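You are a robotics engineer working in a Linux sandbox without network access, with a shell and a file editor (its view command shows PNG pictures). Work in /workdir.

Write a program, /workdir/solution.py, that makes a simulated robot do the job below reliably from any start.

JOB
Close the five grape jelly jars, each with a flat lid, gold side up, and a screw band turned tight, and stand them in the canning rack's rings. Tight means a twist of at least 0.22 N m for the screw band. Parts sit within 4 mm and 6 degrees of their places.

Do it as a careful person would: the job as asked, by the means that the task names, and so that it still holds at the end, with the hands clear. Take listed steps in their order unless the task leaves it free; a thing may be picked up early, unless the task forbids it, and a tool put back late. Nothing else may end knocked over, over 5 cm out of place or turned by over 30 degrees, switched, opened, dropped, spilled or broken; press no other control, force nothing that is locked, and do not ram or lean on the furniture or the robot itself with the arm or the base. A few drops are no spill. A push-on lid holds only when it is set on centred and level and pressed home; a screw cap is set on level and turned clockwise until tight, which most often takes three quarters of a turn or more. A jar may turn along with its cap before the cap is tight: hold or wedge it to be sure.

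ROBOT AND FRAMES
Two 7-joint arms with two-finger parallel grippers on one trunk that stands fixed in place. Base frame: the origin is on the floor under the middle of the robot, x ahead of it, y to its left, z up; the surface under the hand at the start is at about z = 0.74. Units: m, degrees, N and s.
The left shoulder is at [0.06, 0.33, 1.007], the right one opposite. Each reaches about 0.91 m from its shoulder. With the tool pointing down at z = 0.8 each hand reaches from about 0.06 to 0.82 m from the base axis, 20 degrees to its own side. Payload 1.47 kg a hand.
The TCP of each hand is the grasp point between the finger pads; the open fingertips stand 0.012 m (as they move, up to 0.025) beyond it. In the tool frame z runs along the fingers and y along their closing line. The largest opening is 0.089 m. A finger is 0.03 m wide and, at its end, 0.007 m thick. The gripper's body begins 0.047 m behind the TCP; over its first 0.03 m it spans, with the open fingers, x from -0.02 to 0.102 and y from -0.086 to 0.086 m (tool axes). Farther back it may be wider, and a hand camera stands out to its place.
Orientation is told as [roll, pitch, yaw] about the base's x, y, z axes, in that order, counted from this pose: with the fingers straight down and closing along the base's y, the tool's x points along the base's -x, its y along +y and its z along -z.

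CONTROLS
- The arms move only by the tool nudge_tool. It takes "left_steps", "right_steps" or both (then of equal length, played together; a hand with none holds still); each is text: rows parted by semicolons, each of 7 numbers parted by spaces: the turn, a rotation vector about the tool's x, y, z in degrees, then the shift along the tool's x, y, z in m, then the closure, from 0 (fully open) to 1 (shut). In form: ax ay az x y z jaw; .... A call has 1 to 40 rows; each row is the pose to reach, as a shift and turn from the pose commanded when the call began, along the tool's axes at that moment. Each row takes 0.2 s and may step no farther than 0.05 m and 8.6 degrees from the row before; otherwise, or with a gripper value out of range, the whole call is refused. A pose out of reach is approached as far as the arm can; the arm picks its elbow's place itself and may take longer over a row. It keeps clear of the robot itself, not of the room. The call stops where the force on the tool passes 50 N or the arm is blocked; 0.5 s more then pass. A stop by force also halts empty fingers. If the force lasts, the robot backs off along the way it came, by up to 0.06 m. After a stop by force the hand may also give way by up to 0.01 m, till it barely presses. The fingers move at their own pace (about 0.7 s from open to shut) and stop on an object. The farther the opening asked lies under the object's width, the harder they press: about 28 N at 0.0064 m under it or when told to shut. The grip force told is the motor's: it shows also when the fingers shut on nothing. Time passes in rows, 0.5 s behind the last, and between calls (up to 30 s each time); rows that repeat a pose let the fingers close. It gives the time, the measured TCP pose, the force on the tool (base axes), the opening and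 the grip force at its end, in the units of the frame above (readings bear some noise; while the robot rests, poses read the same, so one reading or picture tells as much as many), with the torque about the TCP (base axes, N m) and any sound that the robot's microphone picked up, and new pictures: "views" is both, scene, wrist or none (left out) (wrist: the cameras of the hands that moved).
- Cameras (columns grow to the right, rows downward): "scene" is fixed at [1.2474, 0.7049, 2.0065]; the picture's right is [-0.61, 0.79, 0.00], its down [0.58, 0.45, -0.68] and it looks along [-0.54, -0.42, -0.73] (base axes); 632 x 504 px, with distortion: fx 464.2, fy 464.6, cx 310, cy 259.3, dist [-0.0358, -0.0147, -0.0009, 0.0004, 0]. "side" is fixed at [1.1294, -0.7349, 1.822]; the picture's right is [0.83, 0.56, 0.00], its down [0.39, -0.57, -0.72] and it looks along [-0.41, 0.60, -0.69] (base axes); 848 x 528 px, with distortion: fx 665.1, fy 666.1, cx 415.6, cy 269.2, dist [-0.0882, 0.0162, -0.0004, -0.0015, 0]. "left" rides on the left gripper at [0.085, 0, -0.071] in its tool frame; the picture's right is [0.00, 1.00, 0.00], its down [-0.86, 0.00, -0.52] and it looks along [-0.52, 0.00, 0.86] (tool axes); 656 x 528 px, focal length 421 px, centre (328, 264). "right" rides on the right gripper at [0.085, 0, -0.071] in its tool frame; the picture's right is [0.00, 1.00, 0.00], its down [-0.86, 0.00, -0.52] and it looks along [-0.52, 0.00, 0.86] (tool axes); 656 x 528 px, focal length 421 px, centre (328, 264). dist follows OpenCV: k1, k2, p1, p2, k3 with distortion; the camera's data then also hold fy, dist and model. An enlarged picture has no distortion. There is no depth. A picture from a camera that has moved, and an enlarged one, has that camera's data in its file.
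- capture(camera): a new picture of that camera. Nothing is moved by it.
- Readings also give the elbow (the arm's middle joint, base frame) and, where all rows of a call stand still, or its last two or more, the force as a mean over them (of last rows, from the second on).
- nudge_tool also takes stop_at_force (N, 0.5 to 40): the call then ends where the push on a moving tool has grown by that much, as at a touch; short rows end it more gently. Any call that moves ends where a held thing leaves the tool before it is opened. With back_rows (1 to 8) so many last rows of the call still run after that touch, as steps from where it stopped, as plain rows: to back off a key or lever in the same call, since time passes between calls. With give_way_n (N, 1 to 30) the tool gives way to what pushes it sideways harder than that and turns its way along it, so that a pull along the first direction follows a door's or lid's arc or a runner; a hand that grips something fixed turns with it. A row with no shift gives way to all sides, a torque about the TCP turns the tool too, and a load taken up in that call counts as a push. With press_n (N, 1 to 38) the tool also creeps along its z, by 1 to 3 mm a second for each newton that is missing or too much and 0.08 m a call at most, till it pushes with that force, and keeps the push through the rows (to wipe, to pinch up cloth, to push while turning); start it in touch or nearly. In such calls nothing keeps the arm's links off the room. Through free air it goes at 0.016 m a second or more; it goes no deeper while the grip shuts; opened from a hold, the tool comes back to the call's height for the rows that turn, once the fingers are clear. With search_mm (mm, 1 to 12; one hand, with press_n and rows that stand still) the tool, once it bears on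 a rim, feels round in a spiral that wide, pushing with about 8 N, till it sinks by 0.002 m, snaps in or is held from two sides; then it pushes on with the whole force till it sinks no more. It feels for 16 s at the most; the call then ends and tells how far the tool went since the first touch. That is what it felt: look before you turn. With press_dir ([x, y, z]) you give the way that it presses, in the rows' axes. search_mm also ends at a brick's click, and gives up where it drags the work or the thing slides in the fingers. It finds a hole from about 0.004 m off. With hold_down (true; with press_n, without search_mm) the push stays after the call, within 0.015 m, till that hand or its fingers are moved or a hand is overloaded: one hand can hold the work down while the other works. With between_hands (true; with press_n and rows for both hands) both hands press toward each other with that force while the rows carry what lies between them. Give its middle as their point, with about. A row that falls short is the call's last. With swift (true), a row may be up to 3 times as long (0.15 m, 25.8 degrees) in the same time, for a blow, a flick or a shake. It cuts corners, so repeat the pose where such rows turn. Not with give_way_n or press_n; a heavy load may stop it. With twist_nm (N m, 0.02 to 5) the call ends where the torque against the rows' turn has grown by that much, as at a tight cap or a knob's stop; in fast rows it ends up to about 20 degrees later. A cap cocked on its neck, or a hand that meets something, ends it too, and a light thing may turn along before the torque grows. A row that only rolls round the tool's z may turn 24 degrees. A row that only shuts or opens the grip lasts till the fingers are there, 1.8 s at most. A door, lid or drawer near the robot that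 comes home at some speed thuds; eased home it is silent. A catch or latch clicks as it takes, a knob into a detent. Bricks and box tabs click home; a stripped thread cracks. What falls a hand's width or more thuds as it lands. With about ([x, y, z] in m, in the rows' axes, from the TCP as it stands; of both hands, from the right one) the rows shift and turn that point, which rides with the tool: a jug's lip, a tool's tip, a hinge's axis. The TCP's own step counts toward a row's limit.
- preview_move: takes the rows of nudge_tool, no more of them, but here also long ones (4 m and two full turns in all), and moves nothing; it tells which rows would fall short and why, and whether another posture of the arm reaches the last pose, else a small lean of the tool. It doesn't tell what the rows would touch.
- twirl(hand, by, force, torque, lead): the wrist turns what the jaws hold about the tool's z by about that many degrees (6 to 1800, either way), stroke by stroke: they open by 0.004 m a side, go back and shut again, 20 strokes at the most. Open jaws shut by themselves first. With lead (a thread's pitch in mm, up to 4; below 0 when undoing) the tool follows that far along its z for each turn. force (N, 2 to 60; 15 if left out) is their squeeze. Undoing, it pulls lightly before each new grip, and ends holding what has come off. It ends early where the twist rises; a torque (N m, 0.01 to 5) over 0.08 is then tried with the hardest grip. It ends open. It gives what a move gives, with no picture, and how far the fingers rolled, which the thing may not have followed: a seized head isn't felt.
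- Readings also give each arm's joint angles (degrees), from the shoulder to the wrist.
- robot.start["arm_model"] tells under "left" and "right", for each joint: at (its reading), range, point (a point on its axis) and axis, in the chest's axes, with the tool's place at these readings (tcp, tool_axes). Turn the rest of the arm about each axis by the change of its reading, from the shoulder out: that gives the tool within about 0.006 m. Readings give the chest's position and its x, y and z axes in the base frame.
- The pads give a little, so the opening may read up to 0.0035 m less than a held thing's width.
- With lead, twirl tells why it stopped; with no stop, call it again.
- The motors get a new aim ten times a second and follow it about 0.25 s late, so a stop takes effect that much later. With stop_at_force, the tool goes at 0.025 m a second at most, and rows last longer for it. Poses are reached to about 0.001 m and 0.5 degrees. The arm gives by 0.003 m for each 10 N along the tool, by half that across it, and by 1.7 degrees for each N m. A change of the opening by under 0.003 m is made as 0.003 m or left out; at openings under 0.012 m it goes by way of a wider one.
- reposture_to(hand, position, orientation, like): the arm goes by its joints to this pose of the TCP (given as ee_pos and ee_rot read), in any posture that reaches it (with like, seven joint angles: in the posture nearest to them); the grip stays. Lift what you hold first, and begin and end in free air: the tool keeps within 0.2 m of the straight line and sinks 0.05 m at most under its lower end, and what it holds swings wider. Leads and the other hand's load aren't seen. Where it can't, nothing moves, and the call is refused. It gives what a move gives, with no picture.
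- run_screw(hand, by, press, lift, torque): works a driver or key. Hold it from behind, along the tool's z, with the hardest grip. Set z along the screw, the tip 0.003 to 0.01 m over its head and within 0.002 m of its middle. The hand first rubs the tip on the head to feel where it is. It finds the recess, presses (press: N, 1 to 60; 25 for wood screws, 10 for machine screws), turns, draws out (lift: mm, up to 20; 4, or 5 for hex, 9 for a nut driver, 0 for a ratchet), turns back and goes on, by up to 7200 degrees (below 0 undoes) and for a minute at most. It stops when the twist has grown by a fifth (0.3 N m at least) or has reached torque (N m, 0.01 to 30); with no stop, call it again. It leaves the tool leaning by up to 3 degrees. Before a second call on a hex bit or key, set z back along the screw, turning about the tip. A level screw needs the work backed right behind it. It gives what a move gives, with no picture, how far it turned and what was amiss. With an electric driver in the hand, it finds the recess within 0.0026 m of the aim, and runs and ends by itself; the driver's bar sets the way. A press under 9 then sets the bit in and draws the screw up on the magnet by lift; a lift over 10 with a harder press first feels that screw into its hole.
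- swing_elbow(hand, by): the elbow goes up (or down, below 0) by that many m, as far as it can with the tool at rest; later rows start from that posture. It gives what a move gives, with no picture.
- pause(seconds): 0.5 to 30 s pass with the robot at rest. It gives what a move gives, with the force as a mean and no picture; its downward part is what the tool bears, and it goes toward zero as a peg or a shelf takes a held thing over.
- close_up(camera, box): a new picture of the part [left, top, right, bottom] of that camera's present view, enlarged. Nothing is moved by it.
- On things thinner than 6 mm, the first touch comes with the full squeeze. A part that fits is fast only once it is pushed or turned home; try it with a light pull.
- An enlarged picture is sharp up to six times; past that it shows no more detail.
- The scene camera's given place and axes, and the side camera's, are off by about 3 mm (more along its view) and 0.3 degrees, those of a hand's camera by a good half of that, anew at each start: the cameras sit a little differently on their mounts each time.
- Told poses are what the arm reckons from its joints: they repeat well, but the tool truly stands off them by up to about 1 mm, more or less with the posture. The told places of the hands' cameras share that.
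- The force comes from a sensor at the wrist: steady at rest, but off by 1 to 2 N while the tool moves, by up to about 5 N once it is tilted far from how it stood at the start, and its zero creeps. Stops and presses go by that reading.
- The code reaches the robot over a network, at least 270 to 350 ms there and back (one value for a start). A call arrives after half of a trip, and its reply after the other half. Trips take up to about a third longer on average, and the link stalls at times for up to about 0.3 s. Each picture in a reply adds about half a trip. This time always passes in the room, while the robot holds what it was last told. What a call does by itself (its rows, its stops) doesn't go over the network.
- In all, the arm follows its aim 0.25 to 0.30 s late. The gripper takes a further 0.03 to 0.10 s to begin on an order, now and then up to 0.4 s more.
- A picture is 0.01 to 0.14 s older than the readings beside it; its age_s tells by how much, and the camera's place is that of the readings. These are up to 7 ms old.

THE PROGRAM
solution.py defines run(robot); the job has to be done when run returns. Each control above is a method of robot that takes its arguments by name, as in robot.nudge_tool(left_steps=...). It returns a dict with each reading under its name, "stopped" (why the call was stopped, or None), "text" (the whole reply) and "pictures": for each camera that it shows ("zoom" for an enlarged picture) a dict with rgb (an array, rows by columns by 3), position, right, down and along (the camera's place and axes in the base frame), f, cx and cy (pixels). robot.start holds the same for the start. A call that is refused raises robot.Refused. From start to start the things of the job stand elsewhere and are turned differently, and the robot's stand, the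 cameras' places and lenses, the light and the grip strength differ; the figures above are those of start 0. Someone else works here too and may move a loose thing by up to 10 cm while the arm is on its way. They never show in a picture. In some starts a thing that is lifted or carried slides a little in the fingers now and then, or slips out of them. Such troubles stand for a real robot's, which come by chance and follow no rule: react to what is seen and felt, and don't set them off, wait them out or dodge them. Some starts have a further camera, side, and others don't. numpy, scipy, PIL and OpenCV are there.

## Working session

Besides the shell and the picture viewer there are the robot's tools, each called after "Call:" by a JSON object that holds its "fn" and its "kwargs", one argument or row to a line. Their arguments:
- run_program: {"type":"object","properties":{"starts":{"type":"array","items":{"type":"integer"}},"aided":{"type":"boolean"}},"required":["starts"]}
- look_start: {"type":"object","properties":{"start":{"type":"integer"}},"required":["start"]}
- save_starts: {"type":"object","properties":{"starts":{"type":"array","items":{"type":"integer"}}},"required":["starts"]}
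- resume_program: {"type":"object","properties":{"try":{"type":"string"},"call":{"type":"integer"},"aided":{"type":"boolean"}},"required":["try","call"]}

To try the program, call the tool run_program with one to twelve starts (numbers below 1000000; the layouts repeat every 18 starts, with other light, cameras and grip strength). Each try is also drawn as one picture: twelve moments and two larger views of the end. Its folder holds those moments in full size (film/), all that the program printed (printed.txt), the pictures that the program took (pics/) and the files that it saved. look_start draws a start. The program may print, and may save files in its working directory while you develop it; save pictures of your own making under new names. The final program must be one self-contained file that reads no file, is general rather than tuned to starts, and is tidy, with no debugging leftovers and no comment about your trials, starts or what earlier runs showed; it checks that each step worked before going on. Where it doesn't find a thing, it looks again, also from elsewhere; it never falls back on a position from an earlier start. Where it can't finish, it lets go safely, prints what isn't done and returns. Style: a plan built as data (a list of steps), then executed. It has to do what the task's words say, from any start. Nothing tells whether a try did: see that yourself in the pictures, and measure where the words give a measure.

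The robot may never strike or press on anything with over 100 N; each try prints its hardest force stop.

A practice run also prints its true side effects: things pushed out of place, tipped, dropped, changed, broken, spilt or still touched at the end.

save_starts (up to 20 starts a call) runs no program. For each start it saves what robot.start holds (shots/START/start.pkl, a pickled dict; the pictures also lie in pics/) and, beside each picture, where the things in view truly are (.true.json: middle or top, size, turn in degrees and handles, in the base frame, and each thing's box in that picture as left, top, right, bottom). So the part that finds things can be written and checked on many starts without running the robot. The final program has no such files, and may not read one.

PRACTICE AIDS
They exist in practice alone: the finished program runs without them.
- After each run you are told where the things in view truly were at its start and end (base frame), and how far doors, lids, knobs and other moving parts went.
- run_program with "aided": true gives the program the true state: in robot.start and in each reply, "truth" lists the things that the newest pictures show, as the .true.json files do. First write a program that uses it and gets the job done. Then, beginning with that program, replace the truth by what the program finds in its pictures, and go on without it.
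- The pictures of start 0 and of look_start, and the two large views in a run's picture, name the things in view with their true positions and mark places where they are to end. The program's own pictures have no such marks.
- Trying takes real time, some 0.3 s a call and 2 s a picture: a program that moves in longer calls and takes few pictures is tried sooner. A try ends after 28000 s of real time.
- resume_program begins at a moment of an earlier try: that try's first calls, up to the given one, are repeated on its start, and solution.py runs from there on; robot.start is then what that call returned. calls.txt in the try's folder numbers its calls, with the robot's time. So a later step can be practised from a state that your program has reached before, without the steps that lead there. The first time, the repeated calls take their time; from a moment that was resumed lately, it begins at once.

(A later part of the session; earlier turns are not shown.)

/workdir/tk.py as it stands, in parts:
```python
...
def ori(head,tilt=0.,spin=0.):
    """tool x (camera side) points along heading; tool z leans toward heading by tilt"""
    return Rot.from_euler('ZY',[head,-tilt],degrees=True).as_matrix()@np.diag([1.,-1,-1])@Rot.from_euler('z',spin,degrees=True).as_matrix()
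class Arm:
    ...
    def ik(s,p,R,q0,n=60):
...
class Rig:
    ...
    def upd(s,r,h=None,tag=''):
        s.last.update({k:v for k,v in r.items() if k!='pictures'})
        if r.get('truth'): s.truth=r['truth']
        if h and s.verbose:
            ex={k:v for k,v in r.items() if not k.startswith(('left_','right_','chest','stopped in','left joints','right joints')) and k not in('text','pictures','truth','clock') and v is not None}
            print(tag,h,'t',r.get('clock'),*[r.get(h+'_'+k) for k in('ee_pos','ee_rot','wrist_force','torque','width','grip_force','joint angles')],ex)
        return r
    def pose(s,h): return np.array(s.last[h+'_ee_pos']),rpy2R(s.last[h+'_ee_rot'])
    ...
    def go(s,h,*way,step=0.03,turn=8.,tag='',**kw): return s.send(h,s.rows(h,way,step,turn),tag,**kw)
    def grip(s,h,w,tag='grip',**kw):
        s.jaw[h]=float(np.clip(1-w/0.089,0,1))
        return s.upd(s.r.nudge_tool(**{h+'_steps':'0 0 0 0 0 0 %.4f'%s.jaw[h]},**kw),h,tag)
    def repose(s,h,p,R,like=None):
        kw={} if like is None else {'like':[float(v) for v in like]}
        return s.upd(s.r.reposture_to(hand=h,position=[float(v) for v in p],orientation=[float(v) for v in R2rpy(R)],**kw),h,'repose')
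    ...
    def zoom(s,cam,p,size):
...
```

Call:
{"fn": "resume_program", "kwargs": {
  "try": "runs/004_start0",
  "call": 40,
  "aided": true
}}

```text
start 0: the program crashed; ended at 98 s after 6 calls; force stops 0; side effects: jl lid1 on the floor; jl band0 is still touched; jl jar1 is still touched; picture: runs/007_start0/film.png
truly, at the start (base frame, m): canning rack middle [0.669, 0.177, 0.771], turned -92.0 degrees; grape jelly jar middle [0.499, 0.5, 0.796], turned 160.0 degrees; flat lid middle [0.67, -0.005, 0.758], turned -90.0 degrees; grape jelly jar middle [0.59, 0.371, 0.796], turned 11.0 degrees; flat lid middle [0.67, -0.095, 0.758], turned -90.0 degrees; grape jelly jar middle [0.61, 0.47, 0.796], turned -90.0 degrees; flat lid middle [0.67, -0.185, 0.758], turned -90.0 degrees; grape jelly jar middle [0.729, 0.579, 0.796], turned -150.0 degrees; flat lid middle [0.751, -0.05, 0.758], turned -90.0 degrees; grape jelly jar middle [0.688, 0.39, 0.796], turned -98.0 degrees; flat lid middle [0.751, -0.14, 0.758], turned -90.0 degrees; screw band middle [0.508, -0.005, 0.757], turned -90.0 degrees; screw band middle [0.508, -0.095, 0.757], turned -90.0 degrees; screw band middle [0.508, -0.185, 0.757], turned -90.0 degrees; screw band middle [0.588, -0.05, 0.757], turned -90.0 degrees; screw band middle [0.588, -0.18, 0.757], turned 177.0 degrees
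truly, at the end (base frame, m): canning rack middle [0.669, 0.177, 0.771], turned -92.0 degrees; grape jelly jar middle [0.499, 0.5, 0.796], turned 160.0 degrees; flat lid middle [0.67, -0.005, 0.758], turned -90.0 degrees; grape jelly jar middle [0.476, 0.14, 0.788], turned 8.0 degrees; flat lid middle [0.326, -0.049, 0.002], turned -69.0 degrees; grape jelly jar middle [0.61, 0.47, 0.796], turned -90.0 degrees; flat lid middle [0.67, -0.185, 0.758], turned -90.0 degrees; grape jelly jar middle [0.729, 0.579, 0.796], turned -150.0 degrees; flat lid middle [0.751, -0.05, 0.758], turned -90.0 degrees; grape jelly jar middle [0.688, 0.39, 0.796], turned -98.0 degrees; flat lid middle [0.751, -0.14, 0.758], turned -90.0 degrees; screw band middle [0.483, 0.142, 0.856], turned -87.0 degrees; screw band middle [0.508, -0.095, 0.757], turned -90.0 degrees; screw band middle [0.508, -0.185, 0.757], turned -90.0 degrees; screw band middle [0.588, -0.05, 0.757], turned -90.0 degrees; screw band middle [0.588, -0.18, 0.757], turned 177.0 degrees
 right t 81.2 [0.4795, 0.1392, 0.8499] [-0.1, 0.1, -150.2] [0.2, 0.0, 0.0] [0.02, -0.01, -0.04] 0.0656 27.6 [37.7, 38.3, 14.0, 83.6, -9.9, 59.3, 24.1] {}
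repose left t 85.8 [0.5199, 0.2995, 1.0002] [0.8, 86.8, 161.0] [1.6, 1.0, -1.9] [-0.08, -0.26, -0.24] 0.0888 0.0 [-114.4, 60.7, 102.4, 153.5, 161.8, 24.7, 136.5] {}
 left t 87.5 [0.4695, 0.2392, 0.9563] [-0.5, 86.8, 159.6] [1.4, 1.0, -1.8] [-0.08, -0.24, -0.23] 0.0888 0.1 [-112.8, 59.4, 98.4, 167.2, 163.1, 40.0, 131.6] {'left hand out of reach, approached as far as the arm can': "row 4 (row 4: the arm would meet the robot's body; short by 0.024 m and 0.0 degrees)"}
 left t 90.8 [0.4088, 0.1647, 0.7835] [2.0, 87.3, 161.7] [1.3, 1.0, -1.7] [-0.08, -0.23, -0.22] 0.0888 0.2 [-106.1, 104.2, 32.6, 158.1, 120.8, 41.9, 93.7] {'heard': 'thud'}
 left t 95.0 [0.4756, 0.1421, 0.7803] [2.3, 87.2, 162.5] [0.9, 1.2, -2.0] [-0.09, -0.27, -0.22] 0.0888 0.0 [-86.9, 106.7, 45.7, 149.1, 132.8, 51.5, 94.9] {}
grip left t 97.3 [0.4749, 0.1411, 0.7812] [-3.5, 86.9, 156.4] [0.0, -0.9, -1.7] [-0.01, -0.24, -0.27] 0.0616 27.5 [-86.8, 106.4, 46.0, 149.3, 133.4, 51.4, 94.4] {}
    [('grape', [0.476, 0.14, 0.788], 8.0, 0), ('screw', [0.483, 0.142, 0.856], -87.0, 2)]
Traceback (most recent call last):
  File "solution.py", line 101, in run
    g.zoom('side',W+[0,0,0.08],0.3)
    ~~~~~~^^^^^^^^^^^^^^^^^^^^^^^^^
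  File "solution.py", line 81, in zoom
    c=s.r.start['pictures'][cam]
      ~~~~~~~~~~~~~~~~~~~~~^^^^^
KeyError: 'side'
```

View /workdir/runs/007_start0/film.png

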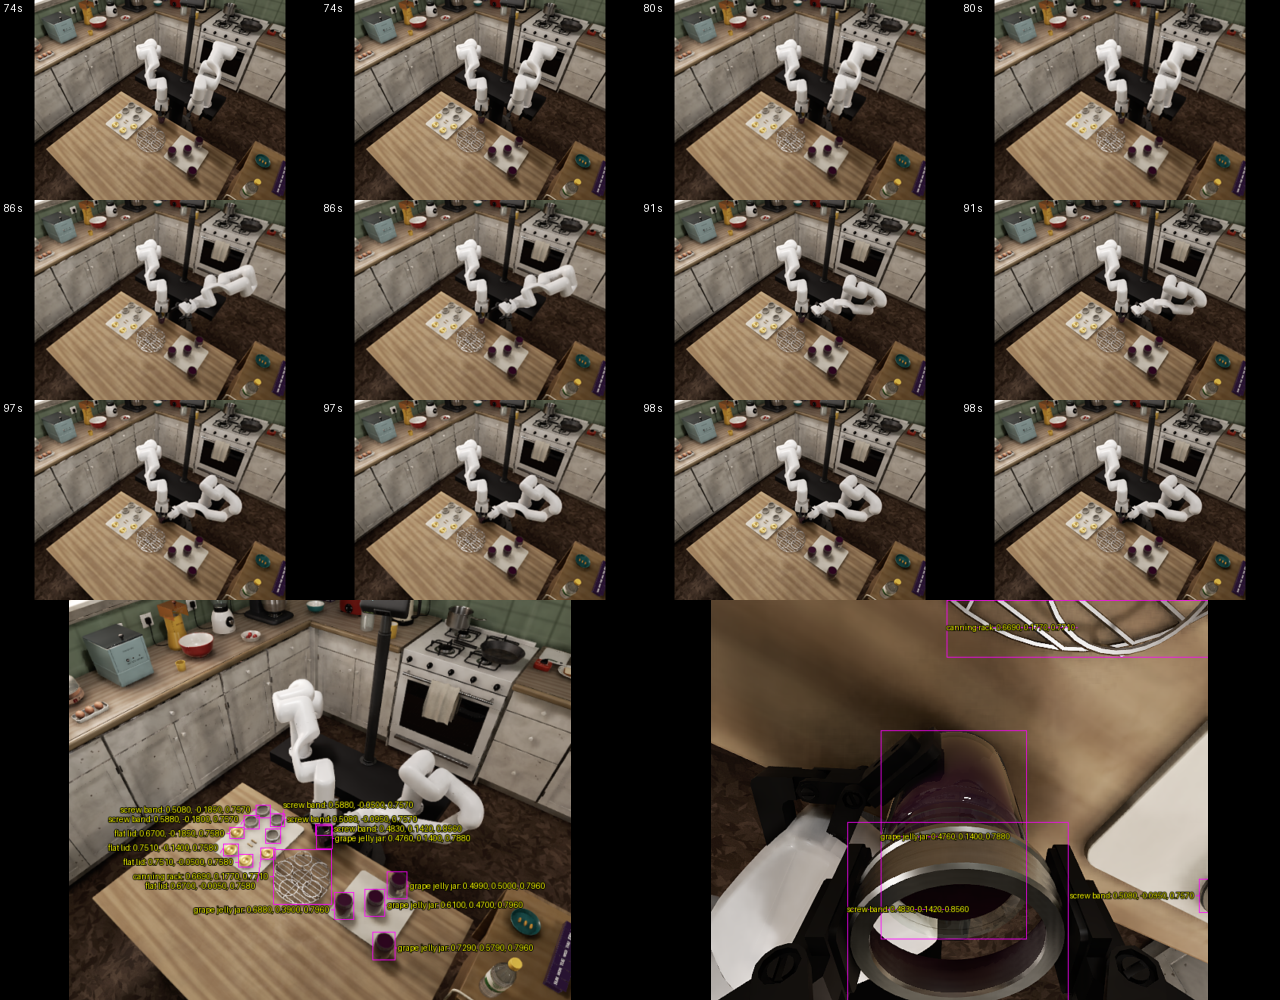

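```bash
cd /workdir; ls runs/007_start0/pics runs/007_start0/film | tr '\n' ' '; cat runs/007_start0/calls.txt | tail -8
```

```text
runs/007_start0/film: 00_74s.png 01_74s.png 02_80s.png 03_80s.png 04_86s.png 05_86s.png 06_91s.png 07_91s.png 08_97s.png 09_97s.png 10_98s.png 11_98s.png  runs/007_start0/pics: 053_right.json 053_right.png 059_left.json 059_left.png 059_scene.json 059_scene.png 060_left.json 060_left.png 061_left.json 061_left.png 39 74.0 s capture
40 79.5 s nudge_tool
41 81.2 s pause
42 85.8 s reposture_to
43 87.5 s nudge_tool
44 90.8 s nudge_tool
45 95.0 s nudge_tool
46 97.3 s nudge_tool
```

```bash
cd /workdir; python3 -c "
from PIL import Image
W=Image.new('RGB',(1968,1056))
for j,f in enumerate(['film/03_80s','film/04_86s','film/06_91s']):
    im=Image.open('runs/007_start0/'+f+'.png'); s=im.size[0]/632
    W.paste(im.crop([int(v*s) for v in(240,200,400,329)]).resize((656,528),Image.LANCZOS),(656*j,0))
for j,f in enumerate(['059_left','060_left','053_right']):
    W.paste(Image.open('runs/007_start0/pics/'+f+'.png'),(656*j,528))
W.resize((1476,792)).save('v/a.png')
"
```

```text
(no output)
```

View /workdir/v/a.png

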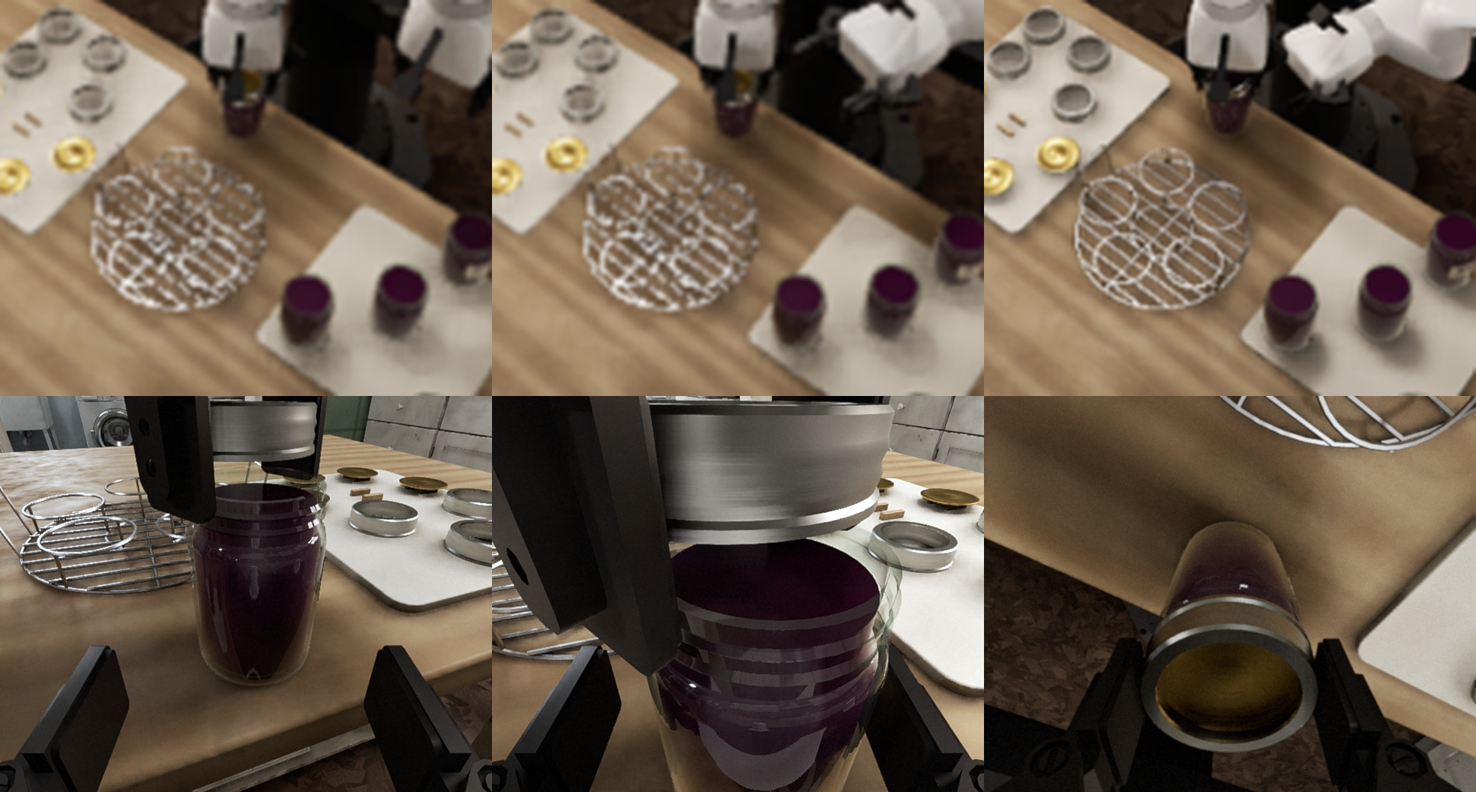

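```bash
cd /workdir; cat > e5.py <<'E'
def run(robot):
    g=Rig(robot); h='left'
    g.upd(robot.pause(seconds=4),h); g.jaw['right']=1
    W=np.array([0.48,0.1392,0.74])
    def tr():
        g.upd(robot.capture(camera='right'))
        print('   ',g.last['right_wrist_force'],g.last['right_ee_pos'],[(x['name'][:5],x['centre'],x['yaw'],x['tilt']) for x in g.truth if np.linalg.norm(np.array(x['centre'][:2])-W[:2])<.04])
    tr()
    hd=-20; R=ori(hd,87); d=R[:,2]
    H=W+[0,0,0.04]-0.006*d
    p,_=g.pose(h)
    for k in range(1,7):
        g.go('left',(p+(H-0.07*d-p)*k/6,R),views='wrist'); tr()
E
cat tk.py e5.py > solution.py
```

```text
(no output)
```

Call:
{"fn": "resume_program", "kwargs": {
  "try": "runs/007_start0",
  "call": 43,
  "aided": true
}}

```text
start 0: the program ran to its end; ended at 107 s after 14 calls; force stops 0; side effects: jl band0 is still touched; jl jar1 is still touched; picture: runs/008_start0/film.png
truly, at the start (base frame, m): canning rack middle [0.669, 0.177, 0.771], turned -92.0 degrees; grape jelly jar middle [0.499, 0.5, 0.796], turned 160.0 degrees; flat lid middle [0.67, -0.005, 0.758], turned -90.0 degrees; grape jelly jar middle [0.59, 0.371, 0.796], turned 11.0 degrees; flat lid middle [0.67, -0.095, 0.758], turned -90.0 degrees; grape jelly jar middle [0.61, 0.47, 0.796], turned -90.0 degrees; flat lid middle [0.67, -0.185, 0.758], turned -90.0 degrees; grape jelly jar middle [0.729, 0.579, 0.796], turned -150.0 degrees; flat lid middle [0.751, -0.05, 0.758], turned -90.0 degrees; grape jelly jar middle [0.688, 0.39, 0.796], turned -98.0 degrees; flat lid middle [0.751, -0.14, 0.758], turned -90.0 degrees; screw band middle [0.508, -0.005, 0.757], turned -90.0 degrees; screw band middle [0.508, -0.095, 0.757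], turned -90.0 degrees; screw band middle [0.508, -0.185, 0.757], turned -90.0 degrees; screw band middle [0.588, -0.05, 0.757], turned -90.0 degrees; screw band middle [0.588, -0.18, 0.757], turned 177.0 degrees
truly, at the end (base frame, m): canning rack middle [0.669, 0.177, 0.771], turned -92.0 degrees; grape jelly jar middle [0.499, 0.5, 0.796], turned 160.0 degrees; flat lid middle [0.67, -0.005, 0.758], turned -90.0 degrees; grape jelly jar middle [0.47, 0.14, 0.789], turned -1.0 degrees; flat lid middle [0.468, 0.13, 0.839], turned -107.0 degrees; grape jelly jar middle [0.61, 0.47, 0.796], turned -90.0 degrees; flat lid middle [0.67, -0.185, 0.758], turned -90.0 degrees; grape jelly jar middle [0.729, 0.579, 0.796], turned -150.0 degrees; flat lid middle [0.751, -0.05, 0.758], turned -90.0 degrees; grape jelly jar middle [0.688, 0.39, 0.796], turned -98.0 degrees; flat lid middle [0.751, -0.14, 0.758], turned -90.0 degrees; screw band middle [0.482, 0.141, 0.852], turned -88.0 degrees; screw band middle [0.508, -0.095, 0.757], turned -90.0 degrees; screw band middle [0.508, -0.185, 0.757], turned -90.0 degrees; screw band middle [0.588, -0.05, 0.757], turned -90.0 degrees; screw band middle [0.588, -0.18, 0.757], turned 177.0 degrees
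 left t 92.4 [0.4699, 0.2395, 0.9564] [-0.5, 86.8, 159.6] [1.3, 1.2, -1.8] [-0.08, -0.24, -0.24] 0.0888 0.1 [-112.9, 59.4, 98.4, 167.1, 163.1, 39.9, 131.7] {}
    [-0.5, 0.8, -0.1] [0.4795, 0.139, 0.8499] [('grape', [0.48, 0.139, 0.788], 11.0, 0), ('flat ', [0.481, 0.139, 0.836], -88.0, 0), ('screw', [0.48, 0.139, 0.837], -90.0, 0)]
 left t 95.1 [0.4591, 0.2277, 0.9344] [25.8, 87.6, -174.5] [1.1, 5.6, 15.4] [-0.62, -0.13, -0.25] 0.088 0.0 [-112.2, 92.1, 72.4, 166.0, 163.1, 34.1, 91.7] {}
    [-1.3, 0.9, -6.2] [0.479, 0.1387, 0.8464] [('grape', [0.48, 0.139, 0.788], 11.0, 0), ('flat ', [0.481, 0.139, 0.836], -88.0, 0), ('screw', [0.48, 0.139, 0.837], -89.0, 0)]
 left t 97.3 [0.4468, 0.2134, 0.9018] [4.8, 86.6, 164.2] [-1.1, -1.3, 1.4] [0.04, -0.05, 0.07] 0.0848 0.1 [-111.9, 95.0, 62.5, 166.4, 156.1, 35.4, 87.9] {}
    [-0.7, -5.1, -11.9] [0.4791, 0.1323, 0.8357] [('grape', [0.47, 0.14, 0.789], -1.0, 2), ('flat ', [0.467, 0.131, 0.838], -107.0, 5), ('screw', [0.483, 0.142, 0.854], -88.0, 2)]
 left t 99.5 [0.4424, 0.2043, 0.8598] [-24.8, 86.5, 135.9] [1.6, 1.2, -1.8] [-0.09, -0.24, -0.26] 0.0888 0.0 [-109.1, 96.8, 52.2, 164.2, 143.3, 39.1, 89.2] {}
    [-0.8, 0.9, 0.5] [0.4791, 0.1391, 0.8497] [('grape', [0.47, 0.14, 0.789], -1.0, 3), ('flat ', [0.468, 0.129, 0.839], -107.0, 5), ('screw', [0.482, 0.141, 0.852], -88.0, 2)]
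 left t 101.5 [0.4293, 0.1898, 0.8411] [3.3, 87.1, 163.2] [1.2, 0.9, -1.6] [-0.07, -0.22, -0.22] 0.0888 0.0 [-108.3, 98.5, 45.9, 163.6, 136.2, 39.8, 91.4] {}
    [-0.9, 1.0, 0.4] [0.4792, 0.1391, 0.8498] [('grape', [0.47, 0.14, 0.789], -1.0, 3), ('flat ', [0.468, 0.13, 0.839], -107.0, 5), ('screw', [0.482, 0.141, 0.852], -88.0, 2)]
 left t 103.6 [0.418, 0.1771, 0.813] [3.1, 87.2, 163.0] [1.2, 1.0, -1.9] [-0.07, -0.26, -0.21] 0.0888 0.0 [-106.5, 100.5, 38.9, 161.5, 128.1, 41.8, 92.9] {}
    [-0.8, 1.0, 0.5] [0.4793, 0.1391, 0.8498] [('grape', [0.47, 0.14, 0.789], -1.0, 3), ('flat ', [0.468, 0.129, 0.839], -107.0, 5), ('screw', [0.482, 0.141, 0.852], -88.0, 2)]
 left t 105.8 [0.4089, 0.1655, 0.7843] [-2.1, 86.7, 157.9] [1.2, 1.2, -1.7] [-0.08, -0.22, -0.26] 0.0888 0.1 [-104.4, 102.9, 33.4, 158.7, 122.0, 43.9, 93.8] {}
    [-0.7, 0.8, 0.3] [0.4792, 0.1391, 0.8497] [('grape', [0.47, 0.14, 0.789], -1.0, 3), ('flat ', [0.468, 0.129, 0.839], -107.0, 5), ('screw', [0.482, 0.141, 0.852], -88.0, 2)]
```

```bash
cd /workdir; cat > e4.py <<'E'
def run(robot):
    g=Rig(robot); h='right'
    g.upd(robot.pause(seconds=0.5),h); g.jaw[h]=1
    W=np.array([0.48,0.1392,0.74])
    def tr():
        print('   ',[(x['name'][:5],x['centre'],x['yaw'],x['tilt']) for x in g.truth if np.linalg.norm(np.array(x['centre'][:2])-W[:2])<.04])
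    g.grip(h,0.08)
    g.go(h,(W+[0,0,0.2],None),([0.45,-0.1,0.98],ori(20),0))
    hd=12; R=ori(hd,83); d=R[:,2]
    H=W+[0,0,0.055]-0.008*d
    S=H-0.08*d+[0,-0.08,0.15]
    g.repose(h,S,R,[26,40,35,135,-150,80,150])
    g.go(h,(H-0.08*d,R),views='wrist')
    g.go(h,(H,R),stop_at_force=10,views='wrist')
    g.grip(h,0,views='wrist'); tr()
    h='left'
    g.go(h,(W+[0.02,0.1,0.24],ori(hd)),(W+[0,0,0.2],ori(hd)),views='wrist')
    z=0.837+0.011
    g.go(h,(np.r_[W[:2],z],ori(hd),0.12),views='both')
    g.verbose=False
    done=False
    for k in range(6):
        p,_=g.pose(h)
        g.grip(h,0.076)
        g.go(h,(np.r_[W[:2],z],ori(hd+52)),turn=15)
        g.grip(h,0)
        print('grip',g.last['left_wrist_force'],g.last['left_torque'],g.last['left_width'],g.last['left_joint angles'])
        a=hd+52
        while a>hd-50:
            da=26 if z>0.837+0.011-0.0047 else 6.5
            a-=da; z-=da/360*0.006
            r=g.go(h,(np.r_[W[:2],z],ori(a)),turn=7,views='wrist' if da>10 else 'none',tag='turn')
            print(round(a),g.last['left_ee_rot'][2],g.last['left_ee_pos'],'L',g.last['left_wrist_force'],g.last['left_torque'][2],'R',g.last['right_torque'][2],[(x['yaw'],x['centre'][2]) for x in r.get('truth',[]) if np.linalg.norm(np.array(x['centre'][:2])-W[:2])<.04],r.get('heard'))
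            if abs(g.last['left_torque'][2])>0.9 or r['stopped']: done=True;break
        if done: break
    g.upd(robot.capture(camera='right'));tr()
E
cat tk.py e4.py > solution.py
```

```text
(no output)
```

Call:
{"fn": "resume_program", "kwargs": {
  "try": "runs/004_start0",
  "call": 40,
  "aided": true
}}

```text
start 0: the program ran to its end; ended at 230 s after 91 calls; force stops 0; side effects: jl band0 is still touched; jl jar1 is still touched; picture: runs/009_start0/film.png
truly, at the start (base frame, m): canning rack middle [0.669, 0.177, 0.771], turned -92.0 degrees; grape jelly jar middle [0.499, 0.5, 0.796], turned 160.0 degrees; flat lid middle [0.67, -0.005, 0.758], turned -90.0 degrees; grape jelly jar middle [0.59, 0.371, 0.796], turned 11.0 degrees; flat lid middle [0.67, -0.095, 0.758], turned -90.0 degrees; grape jelly jar middle [0.61, 0.47, 0.796], turned -90.0 degrees; flat lid middle [0.67, -0.185, 0.758], turned -90.0 degrees; grape jelly jar middle [0.729, 0.579, 0.796], turned -150.0 degrees; flat lid middle [0.751, -0.05, 0.758], turned -90.0 degrees; grape jelly jar middle [0.688, 0.39, 0.796], turned -98.0 degrees; flat lid middle [0.751, -0.14, 0.758], turned -90.0 degrees; screw band middle [0.508, -0.005, 0.757], turned -90.0 degrees; screw band middle [0.508, -0.095, 0.757], turned -90.0 degrees; screw band middle [0.508, -0.185, 0.757], turned -90.0 degrees; screw band middle [0.588, -0.05, 0.757], turned -90.0 degrees; screw band middle [0.588, -0.18, 0.757], turned 177.0 degrees
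truly, at the end (base frame, m): canning rack middle [0.669, 0.177, 0.771], turned -92.0 degrees; grape jelly jar middle [0.499, 0.5, 0.796], turned 160.0 degrees; flat lid middle [0.67, -0.005, 0.758], turned -90.0 degrees; grape jelly jar middle [0.479, 0.14, 0.788], turned -13.0 degrees; flat lid middle [0.479, 0.139, 0.836], turned -113.0 degrees; grape jelly jar middle [0.61, 0.47, 0.796], turned -90.0 degrees; flat lid middle [0.67, -0.185, 0.758], turned -90.0 degrees; grape jelly jar middle [0.729, 0.579, 0.796], turned -150.0 degrees; flat lid middle [0.751, -0.05, 0.758], turned -90.0 degrees; grape jelly jar middle [0.688, 0.39, 0.796], turned -98.0 degrees; flat lid middle [0.751, -0.14, 0.758], turned -90.0 degrees; screw band middle [0.479, 0.139, 0.831], turned -119.0 degrees; screw band middle [0.508, -0.095, 0.757], turned -90.0 degrees; screw band middle [0.508, -0.185, 0.757], turned -90.0 degrees; screw band middle [0.588, -0.05, 0.757], turned -90.0 degrees; screw band middle [0.588, -0.18, 0.757], turned 177.0 degrees
 -0.69 [(1.0, 0.788), (-99.0, 0.836), (-104.0, 0.831)] None
-34 146.8 [0.4809, 0.1392, 0.8397] L [-1.0, 3.1, -0.5] 0.8 R -0.83 [(-5.0, 0.788), (-104.0, 0.836), (-110.0, 0.831)] None
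-40 139.9 [0.4798, 0.139, 0.8396] L [-1.4, 1.9, -0.7] 0.86 R -0.86 [(-11.0, 0.788), (-111.0, 0.836), (-117.0, 0.831)] None
grip [0.4, 0.2, -0.5] [0.04, 0.09, 0.08] 0.0656 [19.0, 9.0, 5.4, 129.0, -1.2, 42.0, 89.3]
58 -122.0 [0.4796, 0.1385, 0.8389] L [-1.8, -0.8, -0.3] 0.36 R -0.37 [(-10.0, 0.788), (-110.0, 0.836), (-116.0, 0.831)] None
51 -128.0 [0.4811, 0.1404, 0.8389] L [-0.4, 1.8, 0.0] 0.74 R -0.75 [(-11.0, 0.788), (-111.0, 0.836), (-117.0, 0.831)] None
44 -136.1 [0.4794, 0.1385, 0.8386] L [-1.2, 1.0, -0.8] 0.62 R -0.64 [(-11.0, 0.788), (-111.0, 0.836), (-117.0, 0.831)] None
38 -141.4 [0.4803, 0.1395, 0.839] L [0.5, 2.7, -1.5] 0.8 R -0.88 [(-11.0, 0.788), (-111.0, 0.836), (-118.0, 0.831)] None
32 -149.2 [0.4787, 0.1379, 0.8388] L [-2.2, 0.6, -1.1] 0.6 R -0.63 [(-11.0, 0.788), (-111.0, 0.836), (-117.0, 0.831)] None
25 -155.0 [0.4807, 0.1398, 0.8389] L [-1.4, 0.6, -0.5] 0.5 R -0.51 [(-11.0, 0.788), (-111.0, 0.836), (-117.0, 0.831)] None
18 -161.0 [0.4819, 0.1401, 0.8395] L [2.3, 1.9, -0.4] 0.61 R -0.64 [(-11.0, 0.789), (-111.0, 0.836), (-117.0, 0.831)] None
12 -167.9 [0.4795, 0.1385, 0.8392] L [0.5, 2.3, 1.0] 0.9 R -0.96 [(-12.0, 0.788), (-112.0, 0.836), (-118.0, 0.831)] None
6 -175.1 [0.4784, 0.1387, 0.8384] L [-1.2, 0.8, 1.6] 0.59 R -0.65 [(-11.0, 0.788), (-112.0, 0.836), (-118.0, 0.831)] None
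-1 178.8 [0.4806, 0.1386, 0.8382] L [-1.1, 0.4, 1.9] 0.44 R -0.48 [(-11.0, 0.788), (-111.0, 0.836), (-117.0, 0.831)] None
-8 173.3 [0.4805, 0.1396, 0.838] L [-0.8, -2.3, 0.2] 0.74 R -0.75 [(-12.0, 0.788), (-112.0, 0.836), (-118.0, 0.831)] None
-14 165.2 [0.4802, 0.1395, 0.8381] L [0.4, -1.2, 0.2] 0.34 R -0.42 [(-11.0, 0.788), (-111.0, 0.836), (-117.0, 0.831)] None
-20 160.7 [0.4796, 0.1387, 0.8379] L [1.2, -1.1, 1.5] 0.87 R -0.86 [(-13.0, 0.788), (-113.0, 0.836), (-119.0, 0.831)] None
-27 152.0 [0.4792, 0.1387, 0.8374] L [-1.4, -1.6, 0.5] 0.62 R -0.65 [(-13.0, 0.788), (-113.0, 0.836), (-119.0, 0.831)] None
-34 146.3 [0.4806, 0.1393, 0.8373] L [-0.9, -2.3, -0.2] 0.42 R -0.43 [(-12.0, 0.788), (-112.0, 0.836), (-118.0, 0.831)] None
-40 140.5 [0.4794, 0.1391, 0.8372] L [-1.7, -1.8, 0.5] 0.7 R -0.71 [(-13.0, 0.788), (-113.0, 0.836), (-119.0, 0.831)] None
    [('grape', [0.479, 0.14, 0.788], -13.0, 1), ('flat ', [0.479, 0.139, 0.836], -113.0, 1), ('screw', [0.479, 0.139, 0.831], -119.0, 1)]
```

```bash
cd /workdir; cut -c1-210 runs/009_start0/printed.txt | head -42
```

```text
 right t 81.2 [0.4795, 0.1392, 0.8499] [-0.1, 0.1, -150.2] [0.2, 0.0, 0.0] [0.02, -0.01, -0.04] 0.0656 27.6 [37.7, 38.3, 14.0, 83.6, -9.9, 59.3, 24.1] {}
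grip right t 82.5 [0.48, 0.1386, 0.8499] [0.4, 0.1, -150.2] [0.0, -0.2, -0.1] [0.02, 0.01, 0.0] 0.0797 0.1 [38.0, 38.3, 13.7, 83.5, -10.3, 59.4, 24.4] {}
 right t 86.1 [0.4507, -0.1007, 0.9796] [-0.2, -0.4, -159.7] [-0.5, -0.2, 0.0] [0.02, -0.07, -0.01] 0.0883 0.1 [21.6, -3.3, 8.5, 118.5, 0.8, 65.2, 9.5] {}
repose right t 90.0 [0.394, 0.0413, 0.9552] [1.5, 82.9, -166.7] [0.0, -0.2, -0.2] [0.0, -0.01, 0.02] 0.0883 0.0 [38.1, 1.1, 30.9, 146.6, -115.2, 67.3, 150.3] {}
 right t 92.3 [0.3948, 0.1213, 0.8064] [-0.2, 83.1, -168.0] [-0.2, -0.4, 0.1] [0.0, 0.02, 0.04] 0.0883 0.1 [47.1, 40.6, 27.7, 127.0, -124.2, 88.9, 157.2] {}
 right t 96.7 [0.4728, 0.1366, 0.7958] [-0.2, 83.0, -168.0] [-0.3, -0.2, -0.1] [0.0, -0.02, -0.01] 0.0883 0.1 [43.2, 45.4, 22.8, 117.2, -131.9, 81.5, 154.6] {}
grip right t 99.0 [0.4729, 0.1373, 0.7961] [-0.3, 83.1, -168.0] [-0.9, -0.5, 1.0] [-0.06, 0.1, -0.03] 0.0632 27.9 [43.2, 45.4, 22.8, 117.1, -132.0, 81.5, 154.5] {}
    [('grape', [0.48, 0.139, 0.788], 11.0, 0), ('flat ', [0.48, 0.14, 0.836], -88.0, 0), ('screw', [0.48, 0.139, 0.837], -90.0, 0)]
 left t 102.2 [0.48, 0.1389, 0.9398] [-0.2, 0.2, -167.9] [-0.4, 0.1, -0.1] [-0.02, -0.06, 0.02] 0.0888 0.0 [13.1, 0.1, 11.5, 121.5, -0.4, 58.3, 36.9] {}
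 left t 104.1 [0.4792, 0.1395, 0.8474] [0.0, -0.3, -167.9] [-0.2, 0.3, -0.4] [-0.03, -0.03, 0.01] 0.078 0.0 [13.3, 8.3, 11.3, 128.4, -2.1, 43.7, 38.0] {}
grip [-1.9, 2.2, 0.7] [0.0, 0.02, 0.0] 0.0651 [17.3, 8.3, 7.2, 128.1, -1.3, 43.8, 89.4]
38 -142.0 [0.48, 0.1393, 0.8474] L [-1.0, 2.6, -0.2] 0.03 R -0.06 [(11.0, 0.788), (-89.0, 0.836), (-116.0, 0.837)] None
12 -168.1 [0.4799, 0.1394, 0.8469] L [-1.3, 2.8, -0.2] 0.04 R -0.07 [(11.0, 0.788), (-89.0, 0.836), (-142.0, 0.836)] None
-14 166.1 [0.4805, 0.1394, 0.8465] L [-1.9, 3.0, -0.1] 0.05 R -0.04 [(11.0, 0.788), (-89.0, 0.836), (-168.0, 0.836)] None
-40 139.8 [0.4801, 0.1395, 0.8461] L [-1.7, 2.8, -0.2] 0.05 R -0.1 [(11.0, 0.788), (-89.0, 0.836), (166.0, 0.836)] None
grip [-2.5, 1.2, 1.7] [-0.03, -0.21, 0.02] 0.0648 [17.8, 8.3, 6.8, 128.4, -1.7, 43.5, 89.7]
38 -141.9 [0.48, 0.1394, 0.8457] L [-2.2, 2.1, 0.4] 0.03 R -0.02 [(11.0, 0.788), (-89.0, 0.836), (140.0, 0.835)] None
12 -168.1 [0.4799, 0.1394, 0.8452] L [-2.1, 1.7, 0.5] 0.0 R -0.02 [(11.0, 0.788), (-89.0, 0.836), (113.0, 0.835)] None
-14 166.2 [0.4802, 0.1391, 0.8448] L [-1.8, 2.5, 0.0] 0.03 R -0.05 [(11.0, 0.788), (-89.0, 0.836), (88.0, 0.834)] None
-40 139.9 [0.4802, 0.139, 0.8444] L [-1.8, 2.6, -0.4] 0.04 R -0.07 [(11.0, 0.788), (-89.0, 0.836), (61.0, 0.834)] None
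grip [-0.2, 0.3, 0.0] [-0.02, -0.01, 0.0] 0.0651 [18.0, 8.5, 6.4, 128.6, -1.2, 43.0, 89.3]
38 -142.3 [0.4802, 0.1396, 0.8439] L [-1.9, 2.3, 0.1] 0.04 R -0.09 [(11.0, 0.788), (-89.0, 0.836), (35.0, 0.833)] None
12 -167.9 [0.48, 0.1392, 0.8434] L [-0.9, 2.9, 0.1] 0.04 R -0.11 [(11.0, 0.788), (-89.0, 0.836), (9.0, 0.833)] None
-14 166.0 [0.4797, 0.139, 0.8429] L [-0.4, 2.9, 0.3] 0.04 R -0.05 [(11.0, 0.788), (-89.0, 0.836), (-17.0, 0.832)] None
-20 159.6 [0.4796, 0.1394, 0.8428] L [0.0, 1.6, -0.3] -0.02 R -0.02 [(11.0, 0.788), (-89.0, 0.836), (-23.0, 0.832)] None
-27 153.0 [0.4805, 0.1387, 0.8428] L [-0.2, 2.3, -0.8] -0.03 R 0.02 [(11.0, 0.788), (-89.0, 0.836), (-30.0, 0.832)] None
-34 146.5 [0.48, 0.1392, 0.843] L [-0.2, 1.4, -2.2] 0.04 R -0.08 [(11.0, 0.789), (-89.0, 0.836), (-36.0, 0.832)] None
-40 139.8 [0.4802, 0.139, 0.8436] L [-0.2, 1.2, -1.9] 0.04 R -0.05 [(11.0, 0.789), (-89.0, 0.837), (-43.0, 0.833)] None
grip [-1.1, 1.1, -0.5] [-0.08, -0.32, -0.01] 0.0651 [18.2, 8.9, 6.1, 128.3, -0.9, 43.2, 89.2]
58 -122.6 [0.4799, 0.1395, 0.8427] L [-0.6, 2.4, -0.1] 0.03 R -0.05 [(11.0, 0.788), (-89.0, 0.836), (-50.0, 0.832)] None
51 -129.1 [0.4801, 0.1394, 0.8425] L [-1.6, 3.3, 0.5] 0.02 R -0.05 [(11.0, 0.788), (-89.0, 0.836), (-56.0, 0.831)] None
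44 -135.3 [0.4802, 0.1392, 0.8426] L [-1.3, 2.7, -0.3] 0.04 R -0.06 [(11.0, 0.788), (-89.0, 0.836), (-63.0, 0.831)] None
38 -142.1 [0.4802, 0.1391, 0.8425] L [0.3, 3.4, -0.3] 0.03 R -0.08 [(11.0, 0.788), (-89.0, 0.836), (-69.0, 0.831)] None
32 -148.6 [0.4798, 0.1391, 0.8425] L [-0.4, 3.6, -0.2] 0.03 R -0.06 [(11.0, 0.788), (-89.0, 0.836), (-76.0, 0.831)] None
25 -154.9 [0.48, 0.1391, 0.8423] L [-0.9, 3.0, -0.2] 0.04 R -0.08 [(11.0, 0.788), (-89.0, 0.836), (-82.0, 0.831)] None
18 -161.4 [0.4798, 0.1393, 0.8422] L [0.0, 1.3, 0.0] -0.01 R -0.03 [(11.0, 0.788), (-89.0, 0.836), (-89.0, 0.831)] None
12 -167.3 [0.4802, 0.139, 0.8421] L [0.1, 2.6, -0.5] 0.45 R -0.45 [(10.0, 0.788), (-90.0, 0.836), (-94.0, 0.831)] None
6 -174.3 [0.4799, 0.1391, 0.8417] L [-0.3, 1.6, 2.4] 0.66 R -0.65 [(10.0, 0.788), (-90.0, 0.836), (-95.0, 0.831)] None
-1 179.2 [0.4801, 0.1394, 0.8413] L [0.6, 1.3, 0.4] 0.7 R -0.71 [(9.0, 0.788), (-90.0, 0.836), (-96.0, 0.831)] None
-8 172.2 [0.4801, 0.1392, 0.8413] L [-0.2, 1.7, -0.5] 0.5 R -0.5 [(10.0, 0.788), (-90.0, 0.836), (-96.0, 0.831)] None
-14 165.5 [0.4797, 0.139, 0.8413] L [0.2, 2.1, -0.4] 0.31 R -0.32 [(10.0, 0.788), (-90.0, 0.836), (-95.0, 0.831)] None
-20 160.5 [0.4792, 0.1393, 0.8415] L [-1.1, 1.7, -0.4] 0.79 R -0.79 [(9.0, 0.788), (-91.0, 0.836), (-96.0, 0.831)] None
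```

```bash
cd /workdir
cat > e6.py <<'E'
import pickle
def run(robot):
    g=Rig(robot); g.verbose=False
    T=list(robot.start['truth']); out={'truth':T,'pics':[]}
    def keep(tag,pic,h,thing=None): out['pics'].append(dict(tag=tag,hand=h,pic=pic,thing=thing,pose=g.pose(h)))
    def cur(t):
        c=[x for x in g.truth if x['name']==t['name']]
        return min(c,key=lambda x:np.linalg.norm(np.array(x['centre'])-t['centre'])) if c else t
    for h,sg in(('left',1),('right',-1)):
        a=Arm(robot.start,h)
        p=np.array([0.45,0.4*sg,1.1]); R=ori(0,10)
        q,e=a.ik(p,R,np.radians([0,0,0,100,0,80,0.]))
        g.repose(h,p,R,np.degrees(q))
    def top(t): return np.array(t['centre'])+[0,0,t['size'][2]/2]
    def look(h,t,tag,d=0.06,wide=True):
        C=top(t); v=C[:2]-[0.06,0.33 if h=='left' else -0.33]; r=np.linalg.norm(v); hd=np.degrees(np.arctan2(v[1],v[0]))
        tilt=float(np.clip((r-0.68)*260,0,50)); R=ori(hd,tilt)
        r=g.go(h,(C+[0,0,d],R),step=0.05,views='wrist' if wide else 'none')
        if wide: t=cur(t); keep(tag+'_wide',r['pictures'][h],h,t)
        keep(tag,g.zoom(h,top(t)-[0,0,0.02*('jar' in t['name'])],0.12 if 'jar' in t['name'] else 0.085),h,t)
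    B=max([t for t in T if 'band' in t['name']],key=lambda t:t['centre'][1]-t['centre'][0])
    def calib(h):
        hd0=25 if h=='right' else -35
        for hd,tilt,d in((-100,0,.05),(0,0,.05),(100,0,.05),(70,-15,.14),(0,30,.08),(-70,15,.14)):
            R=ori(hd0+hd,tilt)
            g.go(h,(top(B)-d*R[:,2],R),step=0.05,turn=8.5)
            keep('cal',g.zoom(h,top(B),0.09),h,B)
    h='right'
    for y in(-0.22,0.02):
        r=g.go(h,([0.57,y,1.17],ori(0,31)),step=0.05,views='wrist'); keep('survey',r['pictures'][h],h)
    g.go(h,(top(B)+[0,0,0.15],ori(0)),step=0.05)
    calib(h)
    for t in [t for t in T if 'band' in t['name'] and t is not B][:3]+[t for t in T if 'band' in t['name'] and t['tilt']]: look(h,t,'band',wide=bool(t['tilt']))
    for k,t in enumerate([t for t in T if 'lid' in t['name']][1:4]): look(h,t,'lid',wide=k==0)
    g.go(h,([0.45,-0.4,1.05],ori(0)),step=0.05)
    h='left'
    for y in(0.45,0.15):
        r=g.go(h,([0.57,y,1.17],ori(0,31)),step=0.05,views='wrist'); keep('survey',r['pictures'][h],h)
    r=g.go(h,([0.50,0.13,1.02],ori(0,31)),step=0.05,views='wrist'); keep('front',r['pictures'][h],h)
    g.go(h,(top(B)+[0,0,0.15],ori(0)),step=0.05)
    calib(h)
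    K=[t for t in T if 'rack' in t['name']][0]
    for hd,dx in((-20,-0.04),(40,-0.08)):
        r=g.go(h,(np.r_[K['centre'][0]+dx,K['centre'][1],0.90],ori(hd,5)),step=0.05,views='wrist'); keep('rack',r['pictures'][h],h,cur(K))
    g.go(h,(g.pose(h)[0]+[0,0,0.05],None))
    for k,t in enumerate([t for t in T if 'jar' in t['name']]): look(h,t,'jar',wide=k%2==0)
    out['end']=robot.capture(camera='scene')['truth']
    pickle.dump(out,open('data.pkl','wb'))
E
cat tk.py e6.py > solution.py
```

```text
(no output)
```

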